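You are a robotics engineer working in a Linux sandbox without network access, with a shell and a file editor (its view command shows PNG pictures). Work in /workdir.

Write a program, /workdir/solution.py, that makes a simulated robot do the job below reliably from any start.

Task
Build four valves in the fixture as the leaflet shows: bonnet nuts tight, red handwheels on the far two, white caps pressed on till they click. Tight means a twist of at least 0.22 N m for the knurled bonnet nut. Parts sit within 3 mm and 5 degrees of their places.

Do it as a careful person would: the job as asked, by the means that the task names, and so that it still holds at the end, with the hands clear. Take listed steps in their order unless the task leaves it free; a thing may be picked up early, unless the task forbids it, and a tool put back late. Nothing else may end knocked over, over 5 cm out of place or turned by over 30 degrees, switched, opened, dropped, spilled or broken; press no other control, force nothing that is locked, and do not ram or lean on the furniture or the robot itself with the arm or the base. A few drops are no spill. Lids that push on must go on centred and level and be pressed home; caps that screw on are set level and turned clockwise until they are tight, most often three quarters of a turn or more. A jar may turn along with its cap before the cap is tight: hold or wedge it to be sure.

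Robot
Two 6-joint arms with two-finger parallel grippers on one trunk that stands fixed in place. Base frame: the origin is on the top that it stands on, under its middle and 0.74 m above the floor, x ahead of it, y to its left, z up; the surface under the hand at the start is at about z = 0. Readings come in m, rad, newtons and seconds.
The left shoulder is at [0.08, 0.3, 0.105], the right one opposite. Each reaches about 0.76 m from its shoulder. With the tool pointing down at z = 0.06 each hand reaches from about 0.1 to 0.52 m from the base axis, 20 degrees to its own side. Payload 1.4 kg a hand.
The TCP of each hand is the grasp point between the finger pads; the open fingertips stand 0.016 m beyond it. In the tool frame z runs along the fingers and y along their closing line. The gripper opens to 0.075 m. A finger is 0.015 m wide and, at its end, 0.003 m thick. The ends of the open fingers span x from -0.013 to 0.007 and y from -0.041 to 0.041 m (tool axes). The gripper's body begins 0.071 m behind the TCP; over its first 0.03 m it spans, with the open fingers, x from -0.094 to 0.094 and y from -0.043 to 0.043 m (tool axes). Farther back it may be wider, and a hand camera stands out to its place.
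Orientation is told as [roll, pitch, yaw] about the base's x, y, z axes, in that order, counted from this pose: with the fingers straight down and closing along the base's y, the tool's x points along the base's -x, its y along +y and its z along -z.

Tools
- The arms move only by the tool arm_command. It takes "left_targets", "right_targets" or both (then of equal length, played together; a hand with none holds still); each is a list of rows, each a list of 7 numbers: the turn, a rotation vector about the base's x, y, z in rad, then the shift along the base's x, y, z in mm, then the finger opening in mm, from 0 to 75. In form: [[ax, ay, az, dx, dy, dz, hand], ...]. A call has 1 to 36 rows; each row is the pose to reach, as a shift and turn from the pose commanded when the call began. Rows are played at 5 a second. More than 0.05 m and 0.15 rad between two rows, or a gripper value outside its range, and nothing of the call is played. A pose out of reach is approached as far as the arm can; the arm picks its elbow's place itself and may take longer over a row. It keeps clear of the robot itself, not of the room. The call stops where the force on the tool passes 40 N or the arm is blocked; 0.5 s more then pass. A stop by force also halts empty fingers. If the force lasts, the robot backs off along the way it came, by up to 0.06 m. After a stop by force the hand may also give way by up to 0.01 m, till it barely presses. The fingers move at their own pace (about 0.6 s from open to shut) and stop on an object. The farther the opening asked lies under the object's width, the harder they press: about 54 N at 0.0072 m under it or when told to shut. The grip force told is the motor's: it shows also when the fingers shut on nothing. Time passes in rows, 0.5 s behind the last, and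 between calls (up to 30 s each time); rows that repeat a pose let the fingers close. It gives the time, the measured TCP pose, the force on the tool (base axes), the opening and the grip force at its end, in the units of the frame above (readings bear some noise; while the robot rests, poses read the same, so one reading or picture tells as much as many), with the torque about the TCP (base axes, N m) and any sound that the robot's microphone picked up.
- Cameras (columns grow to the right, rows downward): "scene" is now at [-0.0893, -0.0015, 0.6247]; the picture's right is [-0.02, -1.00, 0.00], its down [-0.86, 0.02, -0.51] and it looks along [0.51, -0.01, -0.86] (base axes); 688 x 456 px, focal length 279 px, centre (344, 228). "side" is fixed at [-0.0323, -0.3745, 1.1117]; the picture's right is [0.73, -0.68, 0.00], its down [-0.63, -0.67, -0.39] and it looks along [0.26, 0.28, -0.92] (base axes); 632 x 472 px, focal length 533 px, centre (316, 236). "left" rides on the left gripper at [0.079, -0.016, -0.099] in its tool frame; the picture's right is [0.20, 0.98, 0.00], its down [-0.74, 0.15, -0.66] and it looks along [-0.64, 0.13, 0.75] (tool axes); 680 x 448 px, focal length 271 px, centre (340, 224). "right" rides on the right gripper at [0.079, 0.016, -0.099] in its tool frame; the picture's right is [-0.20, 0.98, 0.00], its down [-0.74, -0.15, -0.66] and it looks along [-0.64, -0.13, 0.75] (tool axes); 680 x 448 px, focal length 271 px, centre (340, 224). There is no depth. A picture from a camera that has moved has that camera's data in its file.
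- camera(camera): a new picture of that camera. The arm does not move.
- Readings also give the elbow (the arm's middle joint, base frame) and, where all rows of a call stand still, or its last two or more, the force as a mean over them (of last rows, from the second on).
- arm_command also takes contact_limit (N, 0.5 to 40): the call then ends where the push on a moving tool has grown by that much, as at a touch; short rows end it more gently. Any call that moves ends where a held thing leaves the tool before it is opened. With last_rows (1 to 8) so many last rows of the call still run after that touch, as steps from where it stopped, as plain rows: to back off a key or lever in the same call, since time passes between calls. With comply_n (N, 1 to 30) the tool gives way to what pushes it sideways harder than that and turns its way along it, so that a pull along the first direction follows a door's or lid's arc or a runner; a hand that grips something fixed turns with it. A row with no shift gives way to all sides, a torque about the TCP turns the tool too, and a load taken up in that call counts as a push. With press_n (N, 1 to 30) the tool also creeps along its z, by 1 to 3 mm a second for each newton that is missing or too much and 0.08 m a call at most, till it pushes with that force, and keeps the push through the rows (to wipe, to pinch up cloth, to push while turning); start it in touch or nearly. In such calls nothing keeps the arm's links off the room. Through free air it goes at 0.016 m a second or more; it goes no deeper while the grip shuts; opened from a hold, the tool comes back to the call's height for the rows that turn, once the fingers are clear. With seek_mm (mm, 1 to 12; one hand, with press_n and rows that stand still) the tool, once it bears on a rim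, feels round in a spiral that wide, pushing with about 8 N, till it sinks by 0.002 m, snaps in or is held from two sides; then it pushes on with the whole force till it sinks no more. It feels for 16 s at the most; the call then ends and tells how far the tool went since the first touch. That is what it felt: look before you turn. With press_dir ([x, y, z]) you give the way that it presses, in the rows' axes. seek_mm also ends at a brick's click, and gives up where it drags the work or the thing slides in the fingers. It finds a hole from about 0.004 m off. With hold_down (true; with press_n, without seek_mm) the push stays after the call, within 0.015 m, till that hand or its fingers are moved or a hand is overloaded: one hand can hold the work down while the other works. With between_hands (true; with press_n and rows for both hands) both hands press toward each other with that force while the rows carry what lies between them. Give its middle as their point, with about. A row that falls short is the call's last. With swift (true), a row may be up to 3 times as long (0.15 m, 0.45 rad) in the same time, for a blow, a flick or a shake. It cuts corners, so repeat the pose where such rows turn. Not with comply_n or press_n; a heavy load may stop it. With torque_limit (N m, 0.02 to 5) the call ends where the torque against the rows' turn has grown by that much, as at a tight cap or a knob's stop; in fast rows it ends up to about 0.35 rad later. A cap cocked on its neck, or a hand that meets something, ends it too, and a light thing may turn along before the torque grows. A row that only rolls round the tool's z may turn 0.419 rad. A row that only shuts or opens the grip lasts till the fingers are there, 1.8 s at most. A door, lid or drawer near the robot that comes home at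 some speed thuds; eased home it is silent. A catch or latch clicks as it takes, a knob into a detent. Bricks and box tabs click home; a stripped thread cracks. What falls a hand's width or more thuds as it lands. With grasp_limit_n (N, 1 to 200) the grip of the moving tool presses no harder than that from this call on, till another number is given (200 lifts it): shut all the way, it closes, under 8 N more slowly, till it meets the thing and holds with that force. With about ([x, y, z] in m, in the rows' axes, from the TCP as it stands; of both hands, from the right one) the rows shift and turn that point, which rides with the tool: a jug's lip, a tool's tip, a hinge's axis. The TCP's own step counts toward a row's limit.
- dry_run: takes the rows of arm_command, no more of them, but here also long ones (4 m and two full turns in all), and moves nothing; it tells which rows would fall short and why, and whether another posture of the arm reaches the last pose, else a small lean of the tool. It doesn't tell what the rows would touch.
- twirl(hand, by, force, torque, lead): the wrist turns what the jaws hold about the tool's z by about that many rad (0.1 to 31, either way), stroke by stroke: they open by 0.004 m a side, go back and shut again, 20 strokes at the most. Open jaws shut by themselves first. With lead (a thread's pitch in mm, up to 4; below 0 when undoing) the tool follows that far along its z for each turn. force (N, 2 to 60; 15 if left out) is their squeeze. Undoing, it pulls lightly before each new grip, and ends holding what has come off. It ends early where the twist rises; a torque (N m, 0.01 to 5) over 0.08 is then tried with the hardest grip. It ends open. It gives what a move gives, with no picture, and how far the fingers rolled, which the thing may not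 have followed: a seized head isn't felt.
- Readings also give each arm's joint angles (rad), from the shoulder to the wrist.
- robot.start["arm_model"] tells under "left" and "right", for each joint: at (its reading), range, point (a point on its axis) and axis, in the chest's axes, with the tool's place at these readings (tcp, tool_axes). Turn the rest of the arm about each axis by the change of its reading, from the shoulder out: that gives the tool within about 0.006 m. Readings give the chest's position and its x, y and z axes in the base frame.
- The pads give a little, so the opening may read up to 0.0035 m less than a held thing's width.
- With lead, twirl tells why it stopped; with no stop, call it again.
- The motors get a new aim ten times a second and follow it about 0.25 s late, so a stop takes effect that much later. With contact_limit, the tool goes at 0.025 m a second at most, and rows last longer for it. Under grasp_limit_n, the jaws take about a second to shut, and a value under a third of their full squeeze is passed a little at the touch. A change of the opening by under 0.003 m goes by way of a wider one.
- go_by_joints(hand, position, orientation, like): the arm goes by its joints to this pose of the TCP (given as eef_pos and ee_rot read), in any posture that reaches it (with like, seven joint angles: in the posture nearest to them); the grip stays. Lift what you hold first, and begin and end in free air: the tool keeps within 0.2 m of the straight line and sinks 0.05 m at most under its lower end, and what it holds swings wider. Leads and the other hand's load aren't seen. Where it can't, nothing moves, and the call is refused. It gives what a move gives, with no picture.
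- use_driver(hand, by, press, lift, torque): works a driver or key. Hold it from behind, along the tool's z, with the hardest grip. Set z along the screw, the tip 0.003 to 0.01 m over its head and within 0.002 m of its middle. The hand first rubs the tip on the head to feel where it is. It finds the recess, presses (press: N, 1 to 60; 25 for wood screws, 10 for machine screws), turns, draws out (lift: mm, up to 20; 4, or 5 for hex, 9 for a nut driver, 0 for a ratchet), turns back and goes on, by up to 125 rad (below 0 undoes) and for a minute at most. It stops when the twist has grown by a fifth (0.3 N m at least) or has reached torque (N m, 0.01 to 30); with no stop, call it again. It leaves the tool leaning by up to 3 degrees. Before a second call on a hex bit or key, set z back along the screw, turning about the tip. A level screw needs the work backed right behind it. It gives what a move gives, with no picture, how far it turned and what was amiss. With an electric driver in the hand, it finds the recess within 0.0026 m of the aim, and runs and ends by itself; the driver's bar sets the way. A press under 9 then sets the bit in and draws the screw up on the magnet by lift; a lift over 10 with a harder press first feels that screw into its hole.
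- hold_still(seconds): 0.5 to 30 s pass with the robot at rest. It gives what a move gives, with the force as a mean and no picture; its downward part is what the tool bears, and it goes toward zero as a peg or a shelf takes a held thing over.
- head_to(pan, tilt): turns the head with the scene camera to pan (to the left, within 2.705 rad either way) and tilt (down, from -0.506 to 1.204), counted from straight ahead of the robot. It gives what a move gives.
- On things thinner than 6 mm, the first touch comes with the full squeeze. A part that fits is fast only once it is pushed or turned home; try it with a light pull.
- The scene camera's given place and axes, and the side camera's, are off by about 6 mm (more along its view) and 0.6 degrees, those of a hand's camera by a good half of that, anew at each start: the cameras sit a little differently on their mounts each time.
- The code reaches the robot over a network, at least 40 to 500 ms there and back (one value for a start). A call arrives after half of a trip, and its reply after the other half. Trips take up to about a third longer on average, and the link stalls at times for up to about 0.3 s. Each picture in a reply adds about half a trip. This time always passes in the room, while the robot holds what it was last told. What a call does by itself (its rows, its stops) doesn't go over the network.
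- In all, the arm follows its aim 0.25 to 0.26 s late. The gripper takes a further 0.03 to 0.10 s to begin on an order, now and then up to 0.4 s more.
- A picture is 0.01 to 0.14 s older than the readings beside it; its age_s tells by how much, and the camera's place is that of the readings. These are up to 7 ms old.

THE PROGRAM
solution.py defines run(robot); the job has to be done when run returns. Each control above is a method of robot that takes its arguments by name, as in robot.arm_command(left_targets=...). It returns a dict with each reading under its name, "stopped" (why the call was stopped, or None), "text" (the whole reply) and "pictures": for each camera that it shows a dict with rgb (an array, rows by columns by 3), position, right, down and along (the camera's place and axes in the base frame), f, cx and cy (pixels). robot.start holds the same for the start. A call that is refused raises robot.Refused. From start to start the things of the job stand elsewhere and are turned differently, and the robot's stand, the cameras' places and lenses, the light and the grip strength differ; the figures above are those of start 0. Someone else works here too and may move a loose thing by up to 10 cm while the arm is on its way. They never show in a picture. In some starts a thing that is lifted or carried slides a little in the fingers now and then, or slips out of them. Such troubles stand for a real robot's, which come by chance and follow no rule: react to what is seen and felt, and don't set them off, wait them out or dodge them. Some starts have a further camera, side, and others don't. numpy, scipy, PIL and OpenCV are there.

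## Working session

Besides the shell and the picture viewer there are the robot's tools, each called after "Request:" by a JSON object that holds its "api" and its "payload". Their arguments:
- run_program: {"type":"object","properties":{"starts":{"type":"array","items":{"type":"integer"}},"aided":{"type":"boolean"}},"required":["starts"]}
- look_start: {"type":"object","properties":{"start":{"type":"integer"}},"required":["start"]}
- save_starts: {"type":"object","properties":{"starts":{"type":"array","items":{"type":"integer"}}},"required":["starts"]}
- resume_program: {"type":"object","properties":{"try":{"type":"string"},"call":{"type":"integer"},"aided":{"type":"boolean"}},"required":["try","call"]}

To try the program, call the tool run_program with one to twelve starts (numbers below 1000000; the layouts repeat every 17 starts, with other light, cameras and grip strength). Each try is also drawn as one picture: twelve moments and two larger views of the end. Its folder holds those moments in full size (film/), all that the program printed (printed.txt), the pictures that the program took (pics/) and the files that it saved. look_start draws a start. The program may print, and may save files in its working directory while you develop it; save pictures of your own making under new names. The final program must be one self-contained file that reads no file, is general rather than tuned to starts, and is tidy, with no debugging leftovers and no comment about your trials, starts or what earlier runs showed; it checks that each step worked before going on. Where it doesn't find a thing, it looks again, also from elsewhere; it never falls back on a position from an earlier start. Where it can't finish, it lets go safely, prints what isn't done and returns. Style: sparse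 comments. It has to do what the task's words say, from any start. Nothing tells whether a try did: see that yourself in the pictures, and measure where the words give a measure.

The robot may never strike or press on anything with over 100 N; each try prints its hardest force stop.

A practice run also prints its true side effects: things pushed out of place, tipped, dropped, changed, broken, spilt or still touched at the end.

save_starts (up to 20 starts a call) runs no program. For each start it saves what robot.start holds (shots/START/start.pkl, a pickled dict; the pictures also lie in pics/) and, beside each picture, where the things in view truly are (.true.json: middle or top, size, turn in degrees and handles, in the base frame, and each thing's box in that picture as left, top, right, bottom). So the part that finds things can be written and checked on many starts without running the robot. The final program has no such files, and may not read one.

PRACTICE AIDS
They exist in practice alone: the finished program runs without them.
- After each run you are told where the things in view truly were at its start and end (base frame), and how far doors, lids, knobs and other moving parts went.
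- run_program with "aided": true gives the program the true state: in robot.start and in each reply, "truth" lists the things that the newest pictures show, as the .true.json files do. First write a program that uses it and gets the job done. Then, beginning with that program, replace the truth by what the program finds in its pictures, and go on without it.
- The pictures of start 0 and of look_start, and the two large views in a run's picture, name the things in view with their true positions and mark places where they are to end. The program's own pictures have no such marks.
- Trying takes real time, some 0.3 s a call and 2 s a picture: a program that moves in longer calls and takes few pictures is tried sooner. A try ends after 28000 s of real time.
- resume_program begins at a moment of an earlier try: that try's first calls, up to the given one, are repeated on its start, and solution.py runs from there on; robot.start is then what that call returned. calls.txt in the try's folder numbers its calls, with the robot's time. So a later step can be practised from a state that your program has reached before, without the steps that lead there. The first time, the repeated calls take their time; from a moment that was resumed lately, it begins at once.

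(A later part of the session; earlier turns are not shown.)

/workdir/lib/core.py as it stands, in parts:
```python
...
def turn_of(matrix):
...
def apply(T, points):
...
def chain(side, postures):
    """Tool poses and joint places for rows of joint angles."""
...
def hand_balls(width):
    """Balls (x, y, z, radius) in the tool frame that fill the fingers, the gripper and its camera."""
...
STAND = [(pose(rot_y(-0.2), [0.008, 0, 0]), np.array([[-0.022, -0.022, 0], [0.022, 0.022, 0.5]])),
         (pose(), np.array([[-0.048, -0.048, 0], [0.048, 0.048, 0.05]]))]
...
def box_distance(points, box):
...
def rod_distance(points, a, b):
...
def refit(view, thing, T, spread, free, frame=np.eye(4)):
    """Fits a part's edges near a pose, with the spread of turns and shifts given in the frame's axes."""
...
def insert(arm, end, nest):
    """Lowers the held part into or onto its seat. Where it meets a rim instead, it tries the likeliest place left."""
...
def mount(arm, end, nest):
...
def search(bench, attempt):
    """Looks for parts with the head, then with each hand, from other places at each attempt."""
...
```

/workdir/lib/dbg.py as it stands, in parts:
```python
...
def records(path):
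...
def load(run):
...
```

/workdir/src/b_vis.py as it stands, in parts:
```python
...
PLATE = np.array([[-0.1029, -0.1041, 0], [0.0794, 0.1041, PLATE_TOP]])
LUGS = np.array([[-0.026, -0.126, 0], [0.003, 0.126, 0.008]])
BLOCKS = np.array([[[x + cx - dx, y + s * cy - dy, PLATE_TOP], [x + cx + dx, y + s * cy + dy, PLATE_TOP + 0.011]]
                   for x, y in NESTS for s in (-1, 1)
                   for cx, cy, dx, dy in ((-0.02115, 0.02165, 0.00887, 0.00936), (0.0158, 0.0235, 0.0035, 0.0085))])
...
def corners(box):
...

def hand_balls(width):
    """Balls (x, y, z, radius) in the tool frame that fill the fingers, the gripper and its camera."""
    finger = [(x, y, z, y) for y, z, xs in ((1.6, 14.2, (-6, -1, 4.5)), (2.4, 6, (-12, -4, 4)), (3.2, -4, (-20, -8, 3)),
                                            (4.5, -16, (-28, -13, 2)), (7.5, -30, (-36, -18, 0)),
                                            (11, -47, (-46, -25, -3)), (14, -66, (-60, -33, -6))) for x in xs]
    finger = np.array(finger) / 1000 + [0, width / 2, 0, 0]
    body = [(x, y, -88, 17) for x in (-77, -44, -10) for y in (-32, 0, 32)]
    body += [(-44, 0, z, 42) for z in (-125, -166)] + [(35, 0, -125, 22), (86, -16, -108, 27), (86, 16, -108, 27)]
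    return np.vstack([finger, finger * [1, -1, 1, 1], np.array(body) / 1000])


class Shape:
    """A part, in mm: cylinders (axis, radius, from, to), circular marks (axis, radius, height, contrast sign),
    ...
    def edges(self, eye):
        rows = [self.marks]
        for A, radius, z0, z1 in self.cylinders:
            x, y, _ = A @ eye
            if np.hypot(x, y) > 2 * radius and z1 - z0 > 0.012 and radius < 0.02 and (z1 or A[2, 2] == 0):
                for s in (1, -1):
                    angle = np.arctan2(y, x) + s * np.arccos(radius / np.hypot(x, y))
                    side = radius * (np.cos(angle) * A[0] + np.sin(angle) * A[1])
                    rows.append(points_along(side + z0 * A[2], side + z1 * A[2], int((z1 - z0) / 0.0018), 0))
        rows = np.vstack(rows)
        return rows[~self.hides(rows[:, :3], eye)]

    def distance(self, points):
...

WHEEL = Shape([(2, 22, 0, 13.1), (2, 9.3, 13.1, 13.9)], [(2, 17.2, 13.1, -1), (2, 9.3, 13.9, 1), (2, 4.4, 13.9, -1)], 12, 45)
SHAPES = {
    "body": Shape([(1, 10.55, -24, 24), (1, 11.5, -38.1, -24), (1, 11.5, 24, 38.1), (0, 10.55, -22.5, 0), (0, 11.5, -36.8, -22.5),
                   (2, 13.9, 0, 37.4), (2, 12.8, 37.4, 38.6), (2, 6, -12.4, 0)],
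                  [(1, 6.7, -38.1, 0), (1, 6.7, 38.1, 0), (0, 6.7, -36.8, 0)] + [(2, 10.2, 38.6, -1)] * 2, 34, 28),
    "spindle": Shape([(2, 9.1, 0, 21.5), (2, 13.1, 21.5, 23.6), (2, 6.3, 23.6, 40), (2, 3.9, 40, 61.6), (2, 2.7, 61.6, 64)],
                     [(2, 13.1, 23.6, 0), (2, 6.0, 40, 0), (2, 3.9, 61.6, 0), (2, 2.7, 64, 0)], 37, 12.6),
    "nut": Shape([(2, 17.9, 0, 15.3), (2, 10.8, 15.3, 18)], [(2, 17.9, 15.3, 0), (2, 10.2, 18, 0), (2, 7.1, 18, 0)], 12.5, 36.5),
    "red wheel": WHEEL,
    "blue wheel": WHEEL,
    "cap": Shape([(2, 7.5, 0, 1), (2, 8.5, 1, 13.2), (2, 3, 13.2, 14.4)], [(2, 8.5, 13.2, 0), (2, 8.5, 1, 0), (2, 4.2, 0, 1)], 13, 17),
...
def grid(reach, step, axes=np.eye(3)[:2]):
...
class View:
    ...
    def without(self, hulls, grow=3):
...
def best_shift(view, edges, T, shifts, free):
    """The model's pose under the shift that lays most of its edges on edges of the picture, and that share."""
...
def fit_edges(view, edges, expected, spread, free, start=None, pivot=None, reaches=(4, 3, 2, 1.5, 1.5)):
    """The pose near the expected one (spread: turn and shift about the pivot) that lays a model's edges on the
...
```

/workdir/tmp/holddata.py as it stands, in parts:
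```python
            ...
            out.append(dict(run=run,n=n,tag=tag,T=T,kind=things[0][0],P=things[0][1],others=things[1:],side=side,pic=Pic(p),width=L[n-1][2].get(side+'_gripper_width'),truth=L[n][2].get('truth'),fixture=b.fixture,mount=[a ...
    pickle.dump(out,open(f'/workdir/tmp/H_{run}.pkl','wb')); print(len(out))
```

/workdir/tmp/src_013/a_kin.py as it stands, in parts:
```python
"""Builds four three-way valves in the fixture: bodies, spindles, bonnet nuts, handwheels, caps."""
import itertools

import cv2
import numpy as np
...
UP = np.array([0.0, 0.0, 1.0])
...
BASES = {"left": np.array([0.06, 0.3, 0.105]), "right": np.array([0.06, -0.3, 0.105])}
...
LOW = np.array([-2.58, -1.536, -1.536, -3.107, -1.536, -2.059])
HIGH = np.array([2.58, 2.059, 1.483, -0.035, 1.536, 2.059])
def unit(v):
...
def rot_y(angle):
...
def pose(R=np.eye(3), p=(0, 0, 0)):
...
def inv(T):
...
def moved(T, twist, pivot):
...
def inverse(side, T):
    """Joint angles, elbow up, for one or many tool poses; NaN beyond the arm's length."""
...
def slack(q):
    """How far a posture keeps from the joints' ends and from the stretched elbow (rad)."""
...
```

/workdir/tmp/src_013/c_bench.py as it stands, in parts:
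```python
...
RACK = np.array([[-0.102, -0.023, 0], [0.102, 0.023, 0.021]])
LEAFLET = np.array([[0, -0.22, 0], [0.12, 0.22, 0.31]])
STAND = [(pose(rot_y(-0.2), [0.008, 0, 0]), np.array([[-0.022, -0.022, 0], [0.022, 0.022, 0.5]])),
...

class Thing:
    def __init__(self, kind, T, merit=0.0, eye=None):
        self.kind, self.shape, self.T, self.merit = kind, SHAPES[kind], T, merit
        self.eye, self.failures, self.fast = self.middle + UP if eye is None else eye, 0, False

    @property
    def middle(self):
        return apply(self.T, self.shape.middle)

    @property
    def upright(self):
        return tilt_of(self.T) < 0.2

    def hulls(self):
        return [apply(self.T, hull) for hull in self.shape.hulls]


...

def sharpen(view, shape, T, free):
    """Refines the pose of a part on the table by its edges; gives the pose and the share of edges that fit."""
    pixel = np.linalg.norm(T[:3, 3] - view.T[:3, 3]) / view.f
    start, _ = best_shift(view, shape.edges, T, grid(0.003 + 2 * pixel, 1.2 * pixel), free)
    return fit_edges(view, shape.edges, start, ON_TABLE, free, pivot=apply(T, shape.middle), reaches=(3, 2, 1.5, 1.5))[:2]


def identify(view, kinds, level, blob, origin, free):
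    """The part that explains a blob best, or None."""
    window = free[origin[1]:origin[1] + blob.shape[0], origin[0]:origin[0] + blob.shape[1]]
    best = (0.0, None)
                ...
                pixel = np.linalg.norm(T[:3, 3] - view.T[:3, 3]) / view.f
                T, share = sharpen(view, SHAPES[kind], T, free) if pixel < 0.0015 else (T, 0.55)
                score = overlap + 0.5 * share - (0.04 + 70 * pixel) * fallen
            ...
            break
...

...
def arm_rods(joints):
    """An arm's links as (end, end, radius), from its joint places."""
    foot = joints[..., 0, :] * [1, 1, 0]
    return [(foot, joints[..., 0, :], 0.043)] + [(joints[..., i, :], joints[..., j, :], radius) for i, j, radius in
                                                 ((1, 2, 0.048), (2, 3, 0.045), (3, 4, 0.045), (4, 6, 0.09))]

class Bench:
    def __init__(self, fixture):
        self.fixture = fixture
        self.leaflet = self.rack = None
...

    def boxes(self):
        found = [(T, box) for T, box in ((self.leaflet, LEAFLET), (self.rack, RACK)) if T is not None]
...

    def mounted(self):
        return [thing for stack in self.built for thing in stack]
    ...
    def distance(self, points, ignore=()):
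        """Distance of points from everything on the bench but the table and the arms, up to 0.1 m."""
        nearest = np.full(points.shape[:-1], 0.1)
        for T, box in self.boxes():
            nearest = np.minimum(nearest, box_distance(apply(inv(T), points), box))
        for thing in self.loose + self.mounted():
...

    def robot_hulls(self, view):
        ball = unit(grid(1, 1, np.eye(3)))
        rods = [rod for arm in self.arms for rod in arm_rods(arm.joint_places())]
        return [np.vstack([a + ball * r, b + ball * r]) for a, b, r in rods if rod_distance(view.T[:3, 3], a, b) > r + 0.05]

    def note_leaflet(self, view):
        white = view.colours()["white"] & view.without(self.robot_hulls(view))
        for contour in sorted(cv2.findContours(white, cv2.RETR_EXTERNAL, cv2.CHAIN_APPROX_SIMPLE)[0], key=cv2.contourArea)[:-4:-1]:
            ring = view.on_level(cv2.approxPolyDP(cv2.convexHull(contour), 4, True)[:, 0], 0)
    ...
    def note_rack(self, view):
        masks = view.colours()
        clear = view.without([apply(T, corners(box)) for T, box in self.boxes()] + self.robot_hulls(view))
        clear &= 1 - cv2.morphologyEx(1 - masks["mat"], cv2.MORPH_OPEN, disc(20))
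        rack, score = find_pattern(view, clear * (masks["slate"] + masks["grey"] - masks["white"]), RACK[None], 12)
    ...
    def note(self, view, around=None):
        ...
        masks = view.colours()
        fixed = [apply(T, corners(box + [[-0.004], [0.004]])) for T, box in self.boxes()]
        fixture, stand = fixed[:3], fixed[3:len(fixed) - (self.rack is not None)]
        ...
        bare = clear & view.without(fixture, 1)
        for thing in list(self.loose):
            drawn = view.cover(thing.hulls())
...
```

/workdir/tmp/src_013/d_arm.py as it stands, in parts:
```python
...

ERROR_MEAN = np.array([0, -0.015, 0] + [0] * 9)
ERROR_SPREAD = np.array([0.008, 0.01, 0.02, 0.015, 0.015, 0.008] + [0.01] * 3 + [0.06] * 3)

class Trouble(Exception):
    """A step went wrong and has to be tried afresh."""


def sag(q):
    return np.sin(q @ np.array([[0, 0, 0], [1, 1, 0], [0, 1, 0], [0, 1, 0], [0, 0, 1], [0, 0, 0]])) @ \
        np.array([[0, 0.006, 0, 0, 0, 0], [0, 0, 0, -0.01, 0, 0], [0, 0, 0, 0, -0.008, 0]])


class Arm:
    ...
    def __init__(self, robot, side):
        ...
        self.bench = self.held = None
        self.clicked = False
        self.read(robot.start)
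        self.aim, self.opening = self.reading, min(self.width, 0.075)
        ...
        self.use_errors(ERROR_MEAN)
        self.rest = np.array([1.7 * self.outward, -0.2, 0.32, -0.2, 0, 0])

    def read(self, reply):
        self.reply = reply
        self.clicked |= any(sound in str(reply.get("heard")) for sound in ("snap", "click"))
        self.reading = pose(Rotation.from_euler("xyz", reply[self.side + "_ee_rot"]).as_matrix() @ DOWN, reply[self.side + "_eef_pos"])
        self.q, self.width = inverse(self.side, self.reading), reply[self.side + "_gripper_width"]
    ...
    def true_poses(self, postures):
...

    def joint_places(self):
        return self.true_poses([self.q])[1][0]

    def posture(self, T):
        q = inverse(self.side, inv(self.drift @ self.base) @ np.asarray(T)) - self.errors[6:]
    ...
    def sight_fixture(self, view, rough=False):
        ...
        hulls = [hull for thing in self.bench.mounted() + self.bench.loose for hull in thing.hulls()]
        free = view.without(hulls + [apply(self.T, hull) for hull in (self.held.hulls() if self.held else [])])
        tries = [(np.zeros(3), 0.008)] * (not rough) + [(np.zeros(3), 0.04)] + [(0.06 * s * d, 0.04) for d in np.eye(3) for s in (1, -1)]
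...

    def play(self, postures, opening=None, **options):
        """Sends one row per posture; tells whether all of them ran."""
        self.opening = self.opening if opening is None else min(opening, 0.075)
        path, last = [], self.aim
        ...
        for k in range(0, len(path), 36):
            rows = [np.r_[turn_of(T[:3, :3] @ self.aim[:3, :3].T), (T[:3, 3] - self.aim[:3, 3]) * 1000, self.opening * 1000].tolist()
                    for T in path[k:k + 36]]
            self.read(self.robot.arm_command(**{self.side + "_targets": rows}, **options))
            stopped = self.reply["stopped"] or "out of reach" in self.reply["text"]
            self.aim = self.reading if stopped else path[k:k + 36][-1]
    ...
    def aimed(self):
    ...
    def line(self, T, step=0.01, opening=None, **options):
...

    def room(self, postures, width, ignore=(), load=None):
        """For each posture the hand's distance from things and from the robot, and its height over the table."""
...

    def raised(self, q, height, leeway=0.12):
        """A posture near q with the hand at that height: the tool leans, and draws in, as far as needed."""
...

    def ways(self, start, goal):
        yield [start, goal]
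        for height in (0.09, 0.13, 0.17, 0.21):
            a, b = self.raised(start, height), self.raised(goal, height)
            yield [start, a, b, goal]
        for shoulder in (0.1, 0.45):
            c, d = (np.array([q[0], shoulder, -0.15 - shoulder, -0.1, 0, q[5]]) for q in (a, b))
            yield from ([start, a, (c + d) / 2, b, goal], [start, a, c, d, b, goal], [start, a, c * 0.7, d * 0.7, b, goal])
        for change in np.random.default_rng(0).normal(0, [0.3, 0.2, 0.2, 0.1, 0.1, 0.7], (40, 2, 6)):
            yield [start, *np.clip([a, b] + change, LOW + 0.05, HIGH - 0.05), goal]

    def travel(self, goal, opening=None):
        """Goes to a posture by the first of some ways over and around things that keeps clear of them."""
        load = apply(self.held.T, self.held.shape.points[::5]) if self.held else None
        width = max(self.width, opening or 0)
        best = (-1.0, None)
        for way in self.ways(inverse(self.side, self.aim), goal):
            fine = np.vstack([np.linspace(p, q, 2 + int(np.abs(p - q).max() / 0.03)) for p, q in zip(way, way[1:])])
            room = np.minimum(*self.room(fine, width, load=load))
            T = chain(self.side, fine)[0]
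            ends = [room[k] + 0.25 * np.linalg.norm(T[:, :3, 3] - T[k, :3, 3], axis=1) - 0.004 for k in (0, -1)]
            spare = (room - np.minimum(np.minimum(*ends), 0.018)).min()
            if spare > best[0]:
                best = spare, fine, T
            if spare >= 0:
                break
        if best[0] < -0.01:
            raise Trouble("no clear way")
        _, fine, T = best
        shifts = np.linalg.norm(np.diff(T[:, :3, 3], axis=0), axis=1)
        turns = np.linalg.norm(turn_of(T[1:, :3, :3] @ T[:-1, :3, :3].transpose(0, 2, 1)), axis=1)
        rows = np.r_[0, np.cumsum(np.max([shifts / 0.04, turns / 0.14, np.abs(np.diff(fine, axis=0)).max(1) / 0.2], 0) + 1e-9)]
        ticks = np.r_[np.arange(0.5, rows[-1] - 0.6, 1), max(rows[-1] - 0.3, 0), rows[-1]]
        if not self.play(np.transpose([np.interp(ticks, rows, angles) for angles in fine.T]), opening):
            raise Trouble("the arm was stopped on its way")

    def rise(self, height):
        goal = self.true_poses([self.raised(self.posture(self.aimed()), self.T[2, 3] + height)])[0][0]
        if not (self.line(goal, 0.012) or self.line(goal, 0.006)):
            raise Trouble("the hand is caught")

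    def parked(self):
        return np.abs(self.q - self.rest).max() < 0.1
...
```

View /workdir/runs/014_start0/pics/006_scene.png

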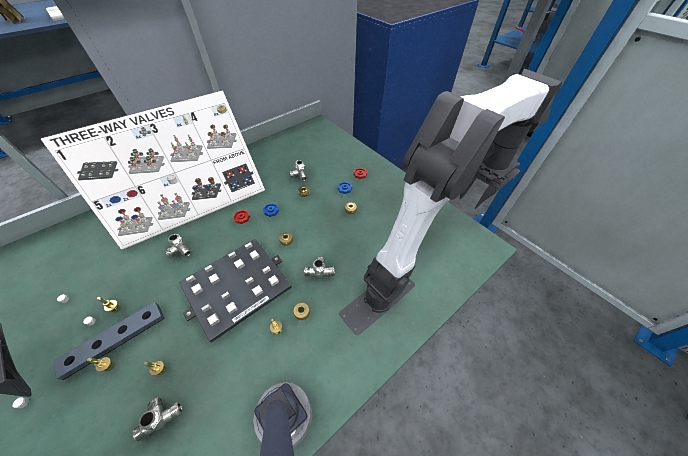

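```bash
cd /workdir; cat > tmp/d2.py <<'E'
import sys; sys.path[:0]=['/workdir/lib','/workdir']
import pickle,re
from dbg import *
from core import *
o=pickle.load(open('runs/014_start0/dry.pkl','rb'))
balls=hand_balls(0.04)[:-3]; r=balls[:,3]
cases=[]
for c,Q,qr,t in o:
    m=re.search(r'\(row (\d+): ([^;]*); short by ([\d.]+)',t)
    if m and 'joint' in m.group(2): continue
    k=int(m.group(1))-1 if m else 36
    T,j=chain('left',Q); P=np.einsum('nij,bj->nbi',T[:,:3,:3],balls[:,:3])+T[:,None,:3,3]
    cases.append((c,k,P,j,Q))
def base_d(P,x,c): return (box_distance(P-[*c,0],np.array([[-x[0],-x[1],-1],[x[0],x[1],x[2]]]))-r).min(-1)
own=[cs for cs in cases if cs[0]==(0.06,0.3) and 10<cs[1]<36]
f=lambda x:np.array([base_d(P[k-1:k+1],x,c).mean()-x[3] for c,k,P,j,Q in own])
s=least_squares(f,[0.036,0.1,0.07,0.02],loss='soft_l1',f_scale=0.003); print(s.x,(f(s.x)*1000).round())
x=s.x
def post_d(P,j):
    L=np.concatenate([np.linspace(j[:,a],j[:,a+1],6,axis=1) for a in (1,2,3)],1)
    a,b=apply(STAND[0][0],[[0,0,0],[0,0,0.55]])
    return (rod_distance(P,a,b)-r).min(-1),(rod_distance(L,a,b)-0.04).min(-1),(box_distance(P,STAND[1][1])-r).min(-1)
for c,k,P,j,Q in cases:
    if c==(0.06,0.3) and k<36 or k<7: continue
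    w=slice(k-1,k+1)
    F=lambda a:'>'.join('%d'%(v*1000) for v in a[w])+' (min %d)'%(a[:k].min()*1000)
    print(c[1],k,'own',F(base_d(P,x,(0.06,0.3))),'other',F(base_d(P,x,(0.06,-0.3))),'post,L,foot',*map(F,post_d(P,j)))
E
python3 tmp/d2.py
```

```text
[ 0.137  0.176  0.139 -0.075] [ -5.  14. -12.   9.  23.  17.  20.  -5.   5.   8.  -8. -17.   9.  10.  -3.  -7.  -9. -17.  -1.   0.  30.  -5.   1.  25.  -1.  -8.   4.   8.  -4.  37.  -2.  11. -12.
  -5. -15.   9. -12.  -2.  -2.   2. -11.   4.  13.]
0.3 36 own -80 (min -80) other 325 (min 293) post,L,foot 273 (min 273) 265 (min 265) 206 (min 206)
0.3 36 own -70 (min -70) other 325 (min 319) post,L,foot 255 (min 255) 268 (min 268) 194 (min 194)
-0.3 36 own 230 (min -4) other -85 (min -85) post,L,foot 203 (min 110) 144 (min 144) 136 (min 82)
-0.3 9 own 64>80 (min -4) other 115>99 (min 115) post,L,foot 17>15 (min 17) 54>48 (min 54) 76>73 (min 76)
-0.3 27 own 254>259 (min -4) other -73>-78 (min -73) post,L,foot 139>144 (min 39) 67>67 (min 67) 104>108 (min 57)
-0.3 36 own 245 (min -4) other -87 (min -88) post,L,foot 184 (min 86) 111 (min 111) 144 (min 63)
-0.3 22 own 202>206 (min -4) other -55>-66 (min -55) post,L,foot 102>106 (min 43) 75>75 (min 71) 88>93 (min 37)
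-0.3 23 own 257>263 (min -4) other -80>-85 (min -80) post,L,foot 188>196 (min 85) 118>117 (min 118) 145>150 (min 73)
-0.3 12 own 129>144 (min -4) other 54>35 (min 54) post,L,foot 61>74 (min 40) 77>81 (min 74) 73>73 (min 73)
-0.3 28 own 239>244 (min -4) other -84>-89 (min -84) post,L,foot 159>163 (min 72) 114>114 (min 114) 101>104 (min 64)
-0.3 24 own 246>251 (min -4) other -80>-81 (min -80) post,L,foot 158>165 (min 71) 106>104 (min 104) 120>124 (min 61)
-0.3 7 own 37>54 (min -4) other 147>130 (min 147) post,L,foot 25>12 (min 25) 62>50 (min 62) 86>82 (min 86)
-0.3 28 own 237>242 (min -3) other -77>-77 (min -79) post,L,foot 194>197 (min 83) 123>122 (min 123) 133>135 (min 89)
-0.3 11 own 87>98 (min -4) other 96>82 (min 96) post,L,foot 29>28 (min 29) 59>56 (min 59) 45>38 (min 45)
-0.3 22 own 248>255 (min -4) other -81>-85 (min -81) post,L,foot 180>187 (min 86) 116>113 (min 114) 151>157 (min 69)
-0.3 26 own 216>222 (min -4) other -62>-69 (min -62) post,L,foot 118>122 (min 45) 90>90 (min 89) 76>79 (min 38)
-0.3 7 own 21>37 (min -4) other 153>138 (min 153) post,L,foot 22>13 (min 22) 49>37 (min 49) 84>76 (min 84)
-0.3 26 own 214>217 (min -4) other -73>-80 (min -73) post,L,foot 142>147 (min 75) 108>107 (min 107) 95>98 (min 47)
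-0.3 22 own 193>197 (min -4) other -64>-73 (min -64) post,L,foot 128>135 (min 74) 106>106 (min 104) 89>93 (min 42)
-0.3 25 own 231>235 (min -4) other -70>-79 (min -70) post,L,foot 136>142 (min 59) 92>92 (min 91) 101>105 (min 46)
-0.3 23 own 278>284 (min -4) other -78>-83 (min -78) post,L,foot 209>215 (min 85) 115>114 (min 115) 171>176 (min 78)
-0.3 25 own 268>275 (min -4) other -69>-76 (min -69) post,L,foot 152>159 (min 39) 66>65 (min 66) 125>130 (min 68)
-0.3 11 own 104>119 (min -4) other 79>62 (min 79) post,L,foot 48>59 (min 36) 70>72 (min 70) 78>75 (min 78)
-0.3 36 own 265 (min -3) other -82 (min -82) post,L,foot 230 (min 121) 153 (min 153) 162 (min 105)
-0.3 25 own 240>245 (min -4) other -66>-73 (min -66) post,L,foot 153>159 (min 72) 102>101 (min 100) 113>118 (min 56)
-0.3 25 own 237>244 (min -4) other -65>-70 (min -65) post,L,foot 118>125 (min 31) 65>64 (min 63) 97>101 (min 48)
0 29 own 76>77 (min -4) other 44>43 (min 44) post,L,foot 45>44 (min 45) 84>84 (min 84) 2>1 (min 2)
0 10 own 46>51 (min -4) other 122>112 (min 122) post,L,foot 22>15 (min 22) 55>50 (min 55) 63>56 (min 63)
0 8 own 22>30 (min -4) other 148>137 (min 148) post,L,foot 18>12 (min 18) 48>41 (min 48) 75>66 (min 75)
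0 15 own 81>87 (min -4) other 75>65 (min 75) post,L,foot 75>78 (min 72) 120>120 (min 119) 52>47 (min 52)
0 36 own -28 (min -28) other 158 (min 145) post,L,foot 115 (min 115) 148 (min 148) 57 (min 57)
0 36 own 77 (min -4) other 8 (min 8) post,L,foot 74 (min 64) 85 (min 85) 19 (min 18)
0 36 own 81 (min -4) other 44 (min 44) post,L,foot 66 (min 65) 89 (min 89) 21 (min 21)
0 13 own 66>70 (min -4) other 100>92 (min 100) post,L,foot 25>22 (min 25) 49>46 (min 49) 59>55 (min 59)
0 36 own 154 (min -4) other -20 (min -20) post,L,foot 111 (min 94) 125 (min 123) 50 (min 50)
0 8 own 50>54 (min -4) other 139>130 (min 139) post,L,foot 28>25 (min 28) 75>69 (min 75) 79>73 (min 79)
0 7 own 11>21 (min -4) other 159>148 (min 159) post,L,foot 27>16 (min 27) 49>37 (min 49) 89>86 (min 89)
0 36 own -3 (min -6) other 97 (min 97) post,L,foot 124 (min 124) 154 (min 154) 66 (min 66)
0 9 own 51>65 (min -4) other 135>122 (min 135) post,L,foot 16>9 (min 16) 44>37 (min 44) 87>85 (min 87)
0 10 own 37>44 (min -4) other 125>115 (min 125) post,L,foot 26>23 (min 26) 62>58 (min 62) 76>70 (min 76)
0 15 own 101>109 (min -4) other 60>49 (min 60) post,L,foot 50>55 (min 44) 90>92 (min 88) 56>51 (min 56)
0 36 own 74 (min -4) other 37 (min 37) post,L,foot 98 (min 98) 160 (min 159) 54 (min 54)
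0 36 own 133 (min -2) other -35 (min -35) post,L,foot 121 (min 99) 159 (min 159) 55 (min 44)
0 17 own 42>43 (min -4) other 106>104 (min 106) post,L,foot 60>60 (min 49) 64>62 (min 64) 35>38 (min 30)
0 36 own 164 (min -4) other -20 (min -20) post,L,foot 139 (min 104) 151 (min 151) 83 (min 67)
0 8 own 52>57 (min -4) other 140>131 (min 140) post,L,foot 55>53 (min 55) 101>98 (min 101) 80>74 (min 80)
0 36 own 205 (min -4) other -62 (min -62) post,L,foot 86 (min 27) 49 (min 49) 33 (min 8)
0 36 own -79 (min -79) other 213 (min 164) post,L,foot 108 (min 108) 190 (min 188) 46 (min 44)
0 36 own 69 (min -4) other 52 (min 52) post,L,foot 130 (min 129) 171 (min 171) 81 (min 78)
0 12 own 7>8 (min -4) other 142>139 (min 142) post,L,foot 23>22 (min 23) 54>53 (min 54) 54>47 (min 54)
0 36 own -34 (min -34) other 161 (min 142) post,L,foot 76 (min 76) 140 (min 140) 14 (min 14)
0 25 own -68>-72 (min -68) other 241>244 (min 169) post,L,foot 145>146 (min 142) 204>205 (min 199) 82>84 (min 75)
0 36 own -20 (min -21) other 152 (min 152) post,L,foot 158 (min 158) 240 (min 240) 100 (min 100)
0 36 own -14 (min -14) other 138 (min 132) post,L,foot 91 (min 89) 115 (min 115) 29 (min 29)
0 7 own 43>52 (min -4) other 151>140 (min 151) post,L,foot 27>17 (min 27) 66>58 (min 66) 87>81 (min 87)
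0 36 own -17 (min -17) other 156 (min 146) post,L,foot 54 (min 52) 96 (min 90) 24 (min 24)
```

```bash
cd /workdir; cat > tmp/d3.py <<'E'
import sys; sys.path[:0]=['/workdir/lib','/workdir']
import pickle,re
from dbg import *
from core import *
o=pickle.load(open('runs/014_start0/dry.pkl','rb'))
B=[];OK=[]
for c,Q,qr,t in o:
    m=re.search(r'\(row (\d+): ([^;]*); short by ([\d.]+)',t)
    if m and 'joint' in m.group(2): continue
    k=int(m.group(1))-1 if m else 36
    if c[1]!=0 and 14<k<36: B.append((chain('left',Q[k-1:k+1].mean(0)[None])[0][0],c))
    if k==36: OK.append(chain('left',Q)[0])
T=np.array([b[0] for b in B]); C=np.array([[*b[1],0] for b in B])
def d(T,C,x):
    pts=np.array([[x[0],x[1],x[2]],[x[0],-x[1],x[2]],[x[3],x[4],x[5]],[x[3],-x[4],x[5]]]); rr=np.array([0,0,x[6],x[6]])
    P=np.einsum('nij,bj->nbi',T[:,:3,:3],pts)+T[:,None,:3,3]-C[:,None]
    return np.minimum((rod_distance(P,np.array([0,-x[7],x[8]]),np.array([0,x[7],x[8]]))-rr-x[9]).min(1),(np.linalg.norm(P-[0,0,x[10]],axis=2)-rr-x[11]).min(1))
rng=np.random.default_rng(0); res=[]
for i in range(12):
    x0=np.array([-0.015,0.025,-0.01,-0.044,0.02,-0.07,0.01,0.06,0.04,0.09,0.1,0.09])+rng.normal(0,0.008,12)
    s=least_squares(lambda x:np.r_[d(T,C,x),(x-x0)*0.05],x0,loss='soft_l1',f_scale=0.003); res.append((s.cost,s.x))
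x=min(res,key=lambda r:r[0])[1]; print((x*1000).round(),(d(T,C,x)*1000).round())
print([int(1000*min(d(P,np.tile([0.06,y,0],(36,1)),x).min() for y in (0.3,-0.3))) for P in OK])
E
python3 tmp/d3.py
```

```text
[  -4.    7.  -73.  -66.    5. -135.   17.   85.    5.  143.  155.   97.] [  2.   0.  -0.   4.  22.   6.   2.  -0.   0.  -9.  -9. -18.   1.  -5.  -0. -30.   1.  -3.   1.   1.  18.  11.  22.   2.   6.  -2.  17.  -3.  -1.  30.  -3. -12.   1.
   5.  -0.   2.   2.   4.  -0.  -5. -12.  -2.  -1.  -7.   7.   1.  -8.   3.  -7.  -2.  -3.  -4.   3.  -3.  -4.   0.   2.   1.]
[-18, -2, -14, -35, -4, 21, 8, 86, 46, 38, 80, 5, 27, -10, -22, 94, 13, 52, 4, -12]
```

```bash
cd /workdir; cat > tmp/d4.py <<'E'
import sys; sys.path[:0]=['/workdir/lib','/workdir']
import pickle,re
from dbg import *
from core import *
o=pickle.load(open('runs/014_start0/dry.pkl','rb'))
for c,Q,qr,t in o:
    m=re.search(r'\(row (\d+): ([^;]*); short by ([\d.]+)',t)
    q0=2*Q[0]-Q[1]; T=chain('left',np.vstack([q0,Q]))[0]
    v=turn_of(T[:,:3,:3]@T[0,:3,:3].T); j=np.linalg.norm(np.diff(v,axis=0),axis=1)
    if (m and 'joint' in m.group(2)) or j.max()>2 or 'REF' in t: print(j.argmax()+1,j.max().round(1),m.groups() if m else t[:80])
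E
python3 tmp/d4.py; tail -3 runs/014_start0/calls.txt | cut -c1-200
```

```text
6 5.7 ('6', 'joint 6 at its end (1 is at the shoulder)', '0.026')
6 5.7 ('6', 'joint 6 at its end (1 is at the shoulder)', '0.029')
6 5.7 ('6', 'joint 6 at its end (1 is at the shoulder)', '0.029')
6 5.7 ('6', 'joint 6 at its end (1 is at the shoulder)', '0.026')
6 5.7 ('6', 'joint 6 at its end (1 is at the shoulder)', '0.027')
6 5.7 ('6', 'joint 6 at its end (1 is at the shoulder)', '0.027')
6 5.7 ('6', 'joint 6 at its end (1 is at the shoulder)', '0.027')
6 5.7 ('6', 'joint 6 at its end (1 is at the shoulder)', '0.025')
6 5.7 ('6', 'joint 6 at its end (1 is at the shoulder)', '0.025')
6 5.7 ('6', 'joint 6 at its end (1 is at the shoulder)', '0.03')
6 5.8 ('6', 'joint 6 at its end (1 is at the shoulder)', '0.03')
6 5.7 ('6', 'joint 6 at its end (1 is at the shoulder)', '0.03')
6 5.7 ('5', "the arm would meet the robot's body", '0.005')
5 5.6 ('5', 'joint 6 at its end (1 is at the shoulder)', '0.035')
6 5.7 ('6', 'joint 6 at its end (1 is at the shoulder)', '0.025')
6 5.7 ('6', 'joint 6 at its end (1 is at the shoulder)', '0.031')
6 5.7 ('6', 'joint 6 at its end (1 is at the shoulder)', '0.029')
6 5.7 ('6', "the arm would meet the robot's body", '0.034')
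6 5.7 ('6', "the arm would meet the robot's body", '0.067')
133 35.6 s dry_run
134 35.8 s dry_run
135 36.0 s dry_run
```

```bash
cd /workdir
python3 - <<'E'
import sys; sys.path[:0]=['/workdir/lib','/workdir']
from dbg import *
for run in ('013_start2','013_start5'):
    L=records(f'runs/{run}/log.pkl')
    for n,(name,kw,o) in enumerate(L):
        if name=='arm_command':
            r=np.array(kw.get('left_targets') or kw.get('right_targets'))
            if len(r)>1 and np.linalg.norm(np.diff(r[:,:3],axis=0),axis=1).max()>2: print(run,n,len(r),round(o['clock']-L[n-1][2]['clock'],1),o['stopped'])
E
```

```text
013_start2 103 30 6.9 None
013_start2 304 30 8.0 None
013_start2 306 30 6.7 None
013_start2 308 30 7.2 None
013_start2 310 30 6.8 None
013_start2 313 30 7.1 None
013_start2 315 30 6.7 None
013_start2 317 30 8.3 None
013_start2 319 30 6.7 None
013_start2 321 30 8.0 None
013_start2 323 30 6.7 None
013_start2 325 30 5.2 stopped in row 16 (left hand): the torque grew by the amount asked; the commanded pose is now the measured one
013_start2 372 30 8.1 None
013_start2 374 30 6.8 None
013_start2 377 30 7.6 None
013_start2 379 30 6.8 None
013_start2 382 30 7.5 None
013_start2 384 30 6.8 None
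013_start2 387 30 7.2 None
013_start2 389 30 6.8 None
013_start2 391 30 7.5 None
013_start2 393 30 6.7 None
013_start2 395 30 4.8 stopped in row 16 (left hand): the torque grew by the amount asked; the commanded pose is now the measured one
013_start2 449 29 7.0 None
013_start2 451 29 6.7 None
013_start2 454 29 6.9 None
013_start2 456 29 6.6 None
013_start2 459 29 7.0 None
013_start2 461 29 6.6 None
013_start2 464 29 7.0 None
013_start2 466 29 6.6 None
013_start2 468 29 6.9 None
013_start2 470 29 6.6 None
013_start2 472 29 5.5 stopped in row 21 (right hand): the torque grew by the amount asked; the commanded pose is now the measured oneTraceback (most recent call last):
  File "<stdin>", line 8, in <module>
KeyError: 'clock'
```

```bash
cd /workdir; cat > tmp/ed.py <<'E'
def edit(p,*pairs):
    p='/workdir/src/'+p; s=open(p).read()
    for pair in pairs:
        if len(pair)==2:
            old,new=pair; assert s.count(old)==1,(p,s.count(old),old); s=s.replace(old,new)
        else:
            a,b,new=pair; assert s.count(a)==1,(p,s.count(a),a); i=s.index(a); j=s.index(b,i) if b else len(s); s=s[:i]+new+s[j:]
    open(p,'w').write(s)
E
python3 - <<'E'
import sys; sys.path.insert(0,'/workdir/tmp')
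from ed import edit
edit('a_kin.py',('import itertools\n','import itertools\nimport re\n'))
edit('b_vis.py',
 ('def hand_balls(width):','def hand_balls(width, camera):'),
 ('[(35, 0, -125, 22), (86, -16, -108, 27), (86, 16, -108, 27)]','[(35, 0, -125, 22), (86, 1000 * camera[1], -108, 27)]'),
 ('and radius < 0.02 and (z1 or A[2, 2] == 0):','and radius < 0.02:'),
 ('(2, 6, -12.4, 0)]','(2, 6, -12.4, -9)]'),
 ('WHEEL = Shape(','SHAPES = {','''WHEEL = Shape([(2, 22, 0, 13.1), (2, 9.3, 13.1, 13.9)],
              [(2, 17.2, 13.1, -1), (2, 9.3, 13.9, 1), (2, 4.4, 13.9, -1), (2, 4.4, 0, 1)], 12, 45)
'''),
 ('    "nut": Shape(','    "red wheel"','''    "nut": Shape([(2, 17.9, 0, 15.3), (2, 10.8, 15.3, 18)],
                 [(2, 17.9, 15.3, 0), (2, 10.2, 18, 0), (2, 7.1, 18, 0), (2, 14.3, 0, 0)], 12.5, 36.5),
'''))
edit('c_bench.py',
 ('LEAFLET = np.array','\n\nclass Thing','''LEAFLET = np.array([[0, -0.215, 0], [0.12, 0.215, 0.31]])
PRINT = np.array([[0.004, -0.208, 0], [0.01, 0.208, 0.31]])
POST = np.array([[0.008, 0, 0], [-0.1, 0, 0.54]])
POST_FOOT = np.array([[-0.048, -0.048, 0], [0.048, 0.048, 0.05]])
ARM_FOOT = np.array([[-0.036, -0.102, 0], [0.036, 0.102, 0.015]])
'''),
 ('def sharpen(','def identify','''def refit(view, shape, T, spread, free, axes=np.eye(3)):
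    """Fits a part's edges near a pose, with the spread of turns and shifts given in the axes. Gives the pose, the share
    of its edges that fit, and the weight of that evidence."""
    frame, camera = pose(axes), view.T
    T, view.T = inv(frame) @ T, inv(frame) @ camera
    pixel = np.linalg.norm(T[:3, 3] - view.T[:3, 3]) / view.f
    shifts = grid(2, min(1, 1.2 * pixel / max(spread[3:])), np.diag(spread[3:])[np.argsort(spread[3:])[1:]])
    start, _ = best_shift(view, shape.edges, T, shifts, free)
    T, share, count = fit_edges(view, shape.edges, T, spread, free, start, apply(T, UP * shape.grip), (3, 2, 1.5, 1.5))
    view.T = camera
    return frame @ T, share * min(1, count / 20), count * (1 - 0.55 / max(share, 0.1))


def sharpen(view, shape, T, free, play=0.003, rise=0.0015):
    """Refines the pose of a resting part; it may be turned a little, or be upside down."""
    pixel = np.linalg.norm(T[:3, 3] - view.T[:3, 3]) / view.f
    guesses = [(T, 0)]
    if shape is SHAPES["body"]:
        guesses += [(moved(T, np.r_[0, 0, yaw, 0, 0, 0], T[:3, 3]), 3) for yaw in (-0.08, 0.08, -0.16, 0.16)]
    elif shape.top < 0.02 and pixel < 0.0009:
        guesses += [(T @ pose(rot_y(np.pi), 2 * shape.middle), 6 * T[2, 2])]
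    fits = [(refit(view, shape, guess, [0.007, 0.007, 0.07, play, play, rise], free), doubt) for guess, doubt in guesses]
    return max(fits, key=lambda fit: fit[0][2] - fit[1])[0][:2]


'''),
 ('sharpen(view, SHAPES[kind], T, free) if','sharpen(view, SHAPES[kind], T, free, 0.002 + pixel, 0.002) if'),
 ('    def boxes(self):','    def mounted','''    def stand(self):
        """Where the robot's base frame lies in the bench's."""
        return pose(p=np.mean([arm.foot() for arm in self.arms], 0) - [BASES["left"][0], 0, 0])

    def boxes(self):
        blocks = np.array([BLOCKS[:, 0].min(0), BLOCKS[:, 1].max(0)])
        boxes = {"plate": (self.fixture, PLATE), "lugs": (self.fixture, LUGS), "blocks": (self.fixture, blocks),
                 "leaflet": (self.leaflet, LEAFLET), "print": (self.leaflet, PRINT), "rack": (self.rack, RACK),
                 "post": (self.stand(), POST_FOOT), **{arm.side: (pose(p=arm.foot()), ARM_FOOT) for arm in self.arms}}
        return {name: (T, box) for name, (T, box) in boxes.items() if T is not None}

    def hulls(self, names, margin=0.004):
        return [apply(T, corners(box + [[-margin], [margin]])) for name, (T, box) in self.boxes().items() if name in names]

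    def post(self):
        return *apply(self.stand(), POST), 0.028

'''),
 ('        for T, box in self.boxes():\n            nearest','        for T, box in self.boxes().values():\n            nearest'),
 ('but the table and the arms,','but the table and the robot,'),
 ('    def robot_hulls','    def note_leaflet','''    def robot_hulls(self, view):
        ball = unit(grid(1, 1, np.eye(3)))
        rods = [rod for arm in self.arms for rod in arm_rods(arm.joint_places(arm.q))]
        rods = [(a, b, r) for a, b, r in rods if rod_distance(view.T[:3, 3], a, b) > r + 0.05] + [self.post()]
        loads = [hull for arm in self.arms for hull in arm.load_hulls()]
        return [np.vstack([a + ball * r, b + ball * r]) for a, b, r in rods] + loads

'''),
 ('[apply(T, corners(box)) for T, box in self.boxes()] + self.robot_hulls(view))\n        clear &=','self.hulls(self.boxes(), 0) + self.robot_hulls(view))\n        clear &='),
 ('        fixed = [apply(T, corners','        for thing in list(self.loose)','''        built = [hull for thing in self.mounted() for hull in thing.hulls()]
        clear = view.without(self.hulls(["print"], 0) + self.robot_hulls(view) + built, 2)
        bare = clear & view.without(self.hulls(set(self.boxes()) - {"rack"}), 1)
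'''))
edit('d_arm.py',
 ('class Trouble','def sag','''class Trouble(Exception):
    """A step went wrong and has to be tried afresh."""


class NoWay(Trouble):
    """The arm cannot get there, and has not moved."""


'''),
 ('        self.clicked = False\n','        self.clicked, self.barred = False, []\n'),
 ('        self.rest = np.array([1.7 * self.outward, -0.2, 0.32, -0.2, 0, 0])','        self.rest = np.array([1.65 * self.outward, 0.2, -0.15, -0.15, 0, 0])'),
 ('''        self.clicked |= any(sound in str(reply.get("heard")) for sound in ("snap", "click"))
''','''        for sound in re.findall("snap|click|pop", str(reply.get("heard"))):
            self.clicked = sound != "pop"
'''),
 ('    def joint_places','    def posture','''    def joint_places(self, q):
        return self.true_poses([q])[1][0]

    def foot(self):
        return apply(self.base, BASES[self.side]) * [1, 1, 0]

    def load_hulls(self):
        return [apply(self.T, hull) for hull in self.held.hulls()] if self.held else []

'''),
 ('hulls + [apply(self.T, hull) for hull in (self.held.hulls() if self.held else [])])','hulls + self.load_hulls())'),
 ('    def play(self','        self.opening = self.opening if','''    def rows(self, path):
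        turns, shifts = turn_of(path[:, :3, :3] @ self.aim[:3, :3].T), path[:, :3, 3] - self.aim[:3, 3]
        return np.c_[turns, shifts * 1000, np.full(len(path), self.opening * 1000)]

    def rehearse(self, postures):
        """How many of the postures the robot would get through, as it keeps clear of itself."""
        rows = self.rows(chain(self.side, postures)[0])
        for last, row in zip(rows, rows[1:]):
            axis = unit(row[:3])
            row[:3] += 2 * np.pi * axis * np.round((last - row)[:3] @ axis / (2 * np.pi))
        short = re.search(r"short: row (\\d+)", self.robot.dry_run(**{self.side + "_targets": rows.tolist()})["text"])
        return int(short[1]) - 1 if short else len(rows)

    def play(self, postures, opening=None, **options):
        """Sends one row per posture; tells whether all of them ran."""
'''),
 ('            rows = [np.r_[turn_of(T[:3, :3] @ self.aim','            stopped =','''            rows = self.rows(np.array(path[k:k + 36])).tolist()
            self.read(self.robot.arm_command(**{self.side + "_targets": rows}, **options))
'''),
 ('    def room(self','    def raised','''    def room(self, postures, width, ignore=()):
        """For each posture the hand's distance from things and from the table, and the arm's from the rest of the robot."""
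        T, joints = self.true_poses(postures)
        balls = hand_balls(width, self.mount[:, 3])
        if self.held and not ignore:
            balls = np.vstack([np.pad(apply(self.held.T, self.held.shape.points[::5]), ((0, 0), (0, 1))), balls])
        points, radii = np.einsum("nij,bj->nbi", T[:, :3, :3], balls[:, :3]) + T[:, None, :3, 3], balls[:, 3]
        nearest = self.bench.distance(points, ignore) - radii
        column, upper_arm = arm_rods(joints[:, None])[:2]
        rods = [rod for arm in self.bench.arms if arm is not self for rod in arm_rods(arm.joint_places(arm.rest))]
        rods += [self.bench.post(), column]
        for a, b, radius in rods + [upper_arm]:
            nearest = np.minimum(nearest, 3 * (rod_distance(points, a, b) - radius - radii))
        limb = np.hstack([points[:, :-2], np.linspace(joints[:, 2], joints[:, 3], 5, axis=1)])
        apart = [(rod_distance(limb, a, b) - radius - np.r_[radii[:-2], [0.06] * 5]).min(1) for a, b, radius in rods]
        return nearest.min(1), (points[..., 2] - radii).min(1), np.min(apart, 0)

'''),
 ('    def ways(self','    def parked','''    def ways(self, start, goal):
        for height in (0.09, 0.12, 0.15, 0.18, 0.21)[bool(self.held):]:
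            a, b = self.raised(start, height), self.raised(goal, height)
            yield [start, a, b, goal]
        for shoulder in (0.1, 0.45):
            c, d = (np.array([q[0], shoulder, -0.15 - shoulder, -0.1, 0, q[5]]) for q in (a, b))
            yield from ([start, a, (c + d) / 2, b, goal], [start, a, c, d, b, goal], [start, a, c * 0.7, d * 0.7, b, goal])
        low = [self.raised(q, 0.09) for q in (start, goal)]
        for k, change in enumerate(np.random.default_rng(0).normal(0, [0.3, 0.2, 0.2, 0.1, 0.1, 0.7], (60, 2, 6))):
            yield [start, low[0], *np.clip([a, b] + change * (1 + k % 3) / 2, LOW + 0.05, HIGH - 0.05), low[1], goal]

    def clear_ways(self, goal, width):
        """Ways over and around things to a posture, in fine steps: those with room to spare, then the narrow ones."""
        narrow = []
        for way in self.ways(inverse(self.side, self.aim), goal):
            fine = np.vstack([np.linspace(p, q, 2 + int(np.abs(p - q).max() / 0.03)) for p, q in zip(way, way[1:])])
            room = (np.transpose(self.room(fine, width)) * [1, 1, 0.6]).min(1)
            T = chain(self.side, fine)[0]
            ends = [room[k] + 0.25 * np.linalg.norm(T[:, :3, 3] - T[k, :3, 3], axis=1) - 0.004 for k in (0, -1)]
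            spare = (room - np.minimum(np.minimum(*ends), 0.018)).min()
            if spare >= 0:
                yield fine
            elif room.min() > min(room[0] - 0.002, room[-1] - 0.002, 0.005):
                narrow.append((spare, fine))
        yield from (fine for _, fine in sorted(narrow, key=lambda way: -way[0]))

    def paced(self, fine):
        T = chain(self.side, fine)[0]
        shifts = np.linalg.norm(np.diff(T[:, :3, 3], axis=0), axis=1)
        turns = np.linalg.norm(turn_of(T[1:, :3, :3] @ T[:-1, :3, :3].transpose(0, 2, 1)), axis=1)
        rows = np.r_[0, np.cumsum(np.max([shifts / 0.04, turns / 0.14, np.abs(np.diff(fine, axis=0)).max(1) / 0.2], 0) + 1e-9)]
        ticks = np.r_[np.arange(0.5, rows[-1] - 0.6, 1), max(rows[-1] - 0.3, 0), rows[-1]]
        return np.transpose([np.interp(ticks, rows, angles) for angles in fine.T])

    def travel(self, goal, opening=None, then=None):
        """Goes to a posture, provided that the arm can also go on from there to the next one."""
        onward = np.linspace(goal, goal if then is None else then, 4)
        for fine in itertools.islice(self.clear_ways(goal, max(self.width, opening or 0)), 10):
            way = self.paced(fine)
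            trial = np.vstack([way[::1 + len(way) // 32], onward])
            count = self.rehearse(trial) if self.room(trial, self.width)[2].min() < 0.085 else len(trial)
            if count == len(trial):
                if not self.play(way, opening):
                    raise Trouble("the arm was stopped on its way")
                return
            if count >= len(trial) - 6:
                break
        self.barred.append(onward[-1])
        raise NoWay("no clear way")

    def hover(self, tool, height, opening=None, leeway=0.12):
        """Goes to a height over a tool pose."""
        low = self.posture(tool)
        if slack(low) < 0:
            raise NoWay("the place is out of reach")
        self.travel(self.raised(low, height, leeway), opening, low)

    def rise(self, height):
        goal = self.true_poses([self.raised(self.posture(self.aimed()), self.T[2, 3] + height)])[0][0]
        if not (self.line(goal, 0.012) or self.line(goal, 0.006)):
            raise Trouble("the hand is caught")

    def yielding(self, force, point):
        """How far the joints give under a force at a point of the tool."""
        T = self.true_poses(self.q + np.eye(7, 6) * 1e-5)[0]
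        places = T[:, :3, :3] @ point + T[:, :3, 3]
        return (places[:6] - places[6]) @ force / 1e-5 / STIFFNESS

'''),
 ('ERROR_MEAN = np','STIFFNESS = np.array([80, 80, 80, 10, 10, 10])\nERROR_MEAN = np'))
edit('c_bench.py',('    return [(foot, joints[..., 0, :], 0.043)]','\n\nclass Bench','''    links = ((1, 2, 0.042), (2, 3, 0.045), (3, 4, 0.045), (4, 6, 0.09))
    return [(foot, joints[..., 0, :], 0.043)] + [(joints[..., i, :], joints[..., j, :], radius) for i, j, radius in links]
'''))
E
grep -n "rest\b" src/*.py | cut -c1-170
```

```text
src/b_vis.py:116:        nearest = np.inf
src/b_vis.py:120:            nearest = np.minimum(nearest, np.hypot(np.maximum(out, 0), np.maximum(over, 0)) + np.minimum(np.maximum(out, over), 0))
src/b_vis.py:121:        return nearest
src/c_bench.py:33:    """Orientations in which a part comes to rest: the usual ones, then those of a part that has fallen."""
src/c_bench.py:158:        nearest = np.full(points.shape[:-1], 0.1)
src/c_bench.py:160:            nearest = np.minimum(nearest, box_distance(apply(inv(T), points), box))
src/c_bench.py:164:                nearest[near] = np.minimum(nearest[near], thing.shape.distance(apply(inv(thing.T), points[near])))
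src/c_bench.py:165:        return nearest
src/d_arm.py:36:        self.rest = np.array([1.65 * self.outward, 0.2, -0.15, -0.15, 0, 0])
src/d_arm.py:190:        """For each posture the hand's distance from things and from the table, and the arm's from the rest of the robot."""
src/d_arm.py:196:        nearest = self.bench.distance(points, ignore) - radii
src/d_arm.py:198:        rods = [rod for arm in self.bench.arms if arm is not self for rod in arm_rods(arm.joint_places(arm.rest))]
src/d_arm.py:201:            nearest = np.minimum(nearest, 3 * (rod_distance(points, a, b) - radius - radii))
src/d_arm.py:204:        return nearest.min(1), (points[..., 2] - radii).min(1), np.min(apart, 0)
src/d_arm.py:287:        return np.abs(self.q - self.rest).max() < 0.1
src/d_arm.py:291:            self.travel(self.rest)
src/e_survey.py:22:        high = np.r_[arm.q[0], arm.rest[1:]]
src/e_survey.py:26:            arm.play(np.linspace(arm.q, high + share * (arm.rest - high), 8)[1:])
src/e_survey.py:82:        q = arm.rest + [arm.outward * bearing - arm.rest[0], reach, -1.3 * reach, 0, 0, -arm.outward * roll]
src/f_plan.py:71:    """Free poses on the table, with their costs, from which the arm nearest to the nest takes a part on easily."""
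src/g_job.py:35:        q = arm.rest + [heading(place - base) - arm.rest[0], reach, -1.3 * reach, 0, 0, roll]
```

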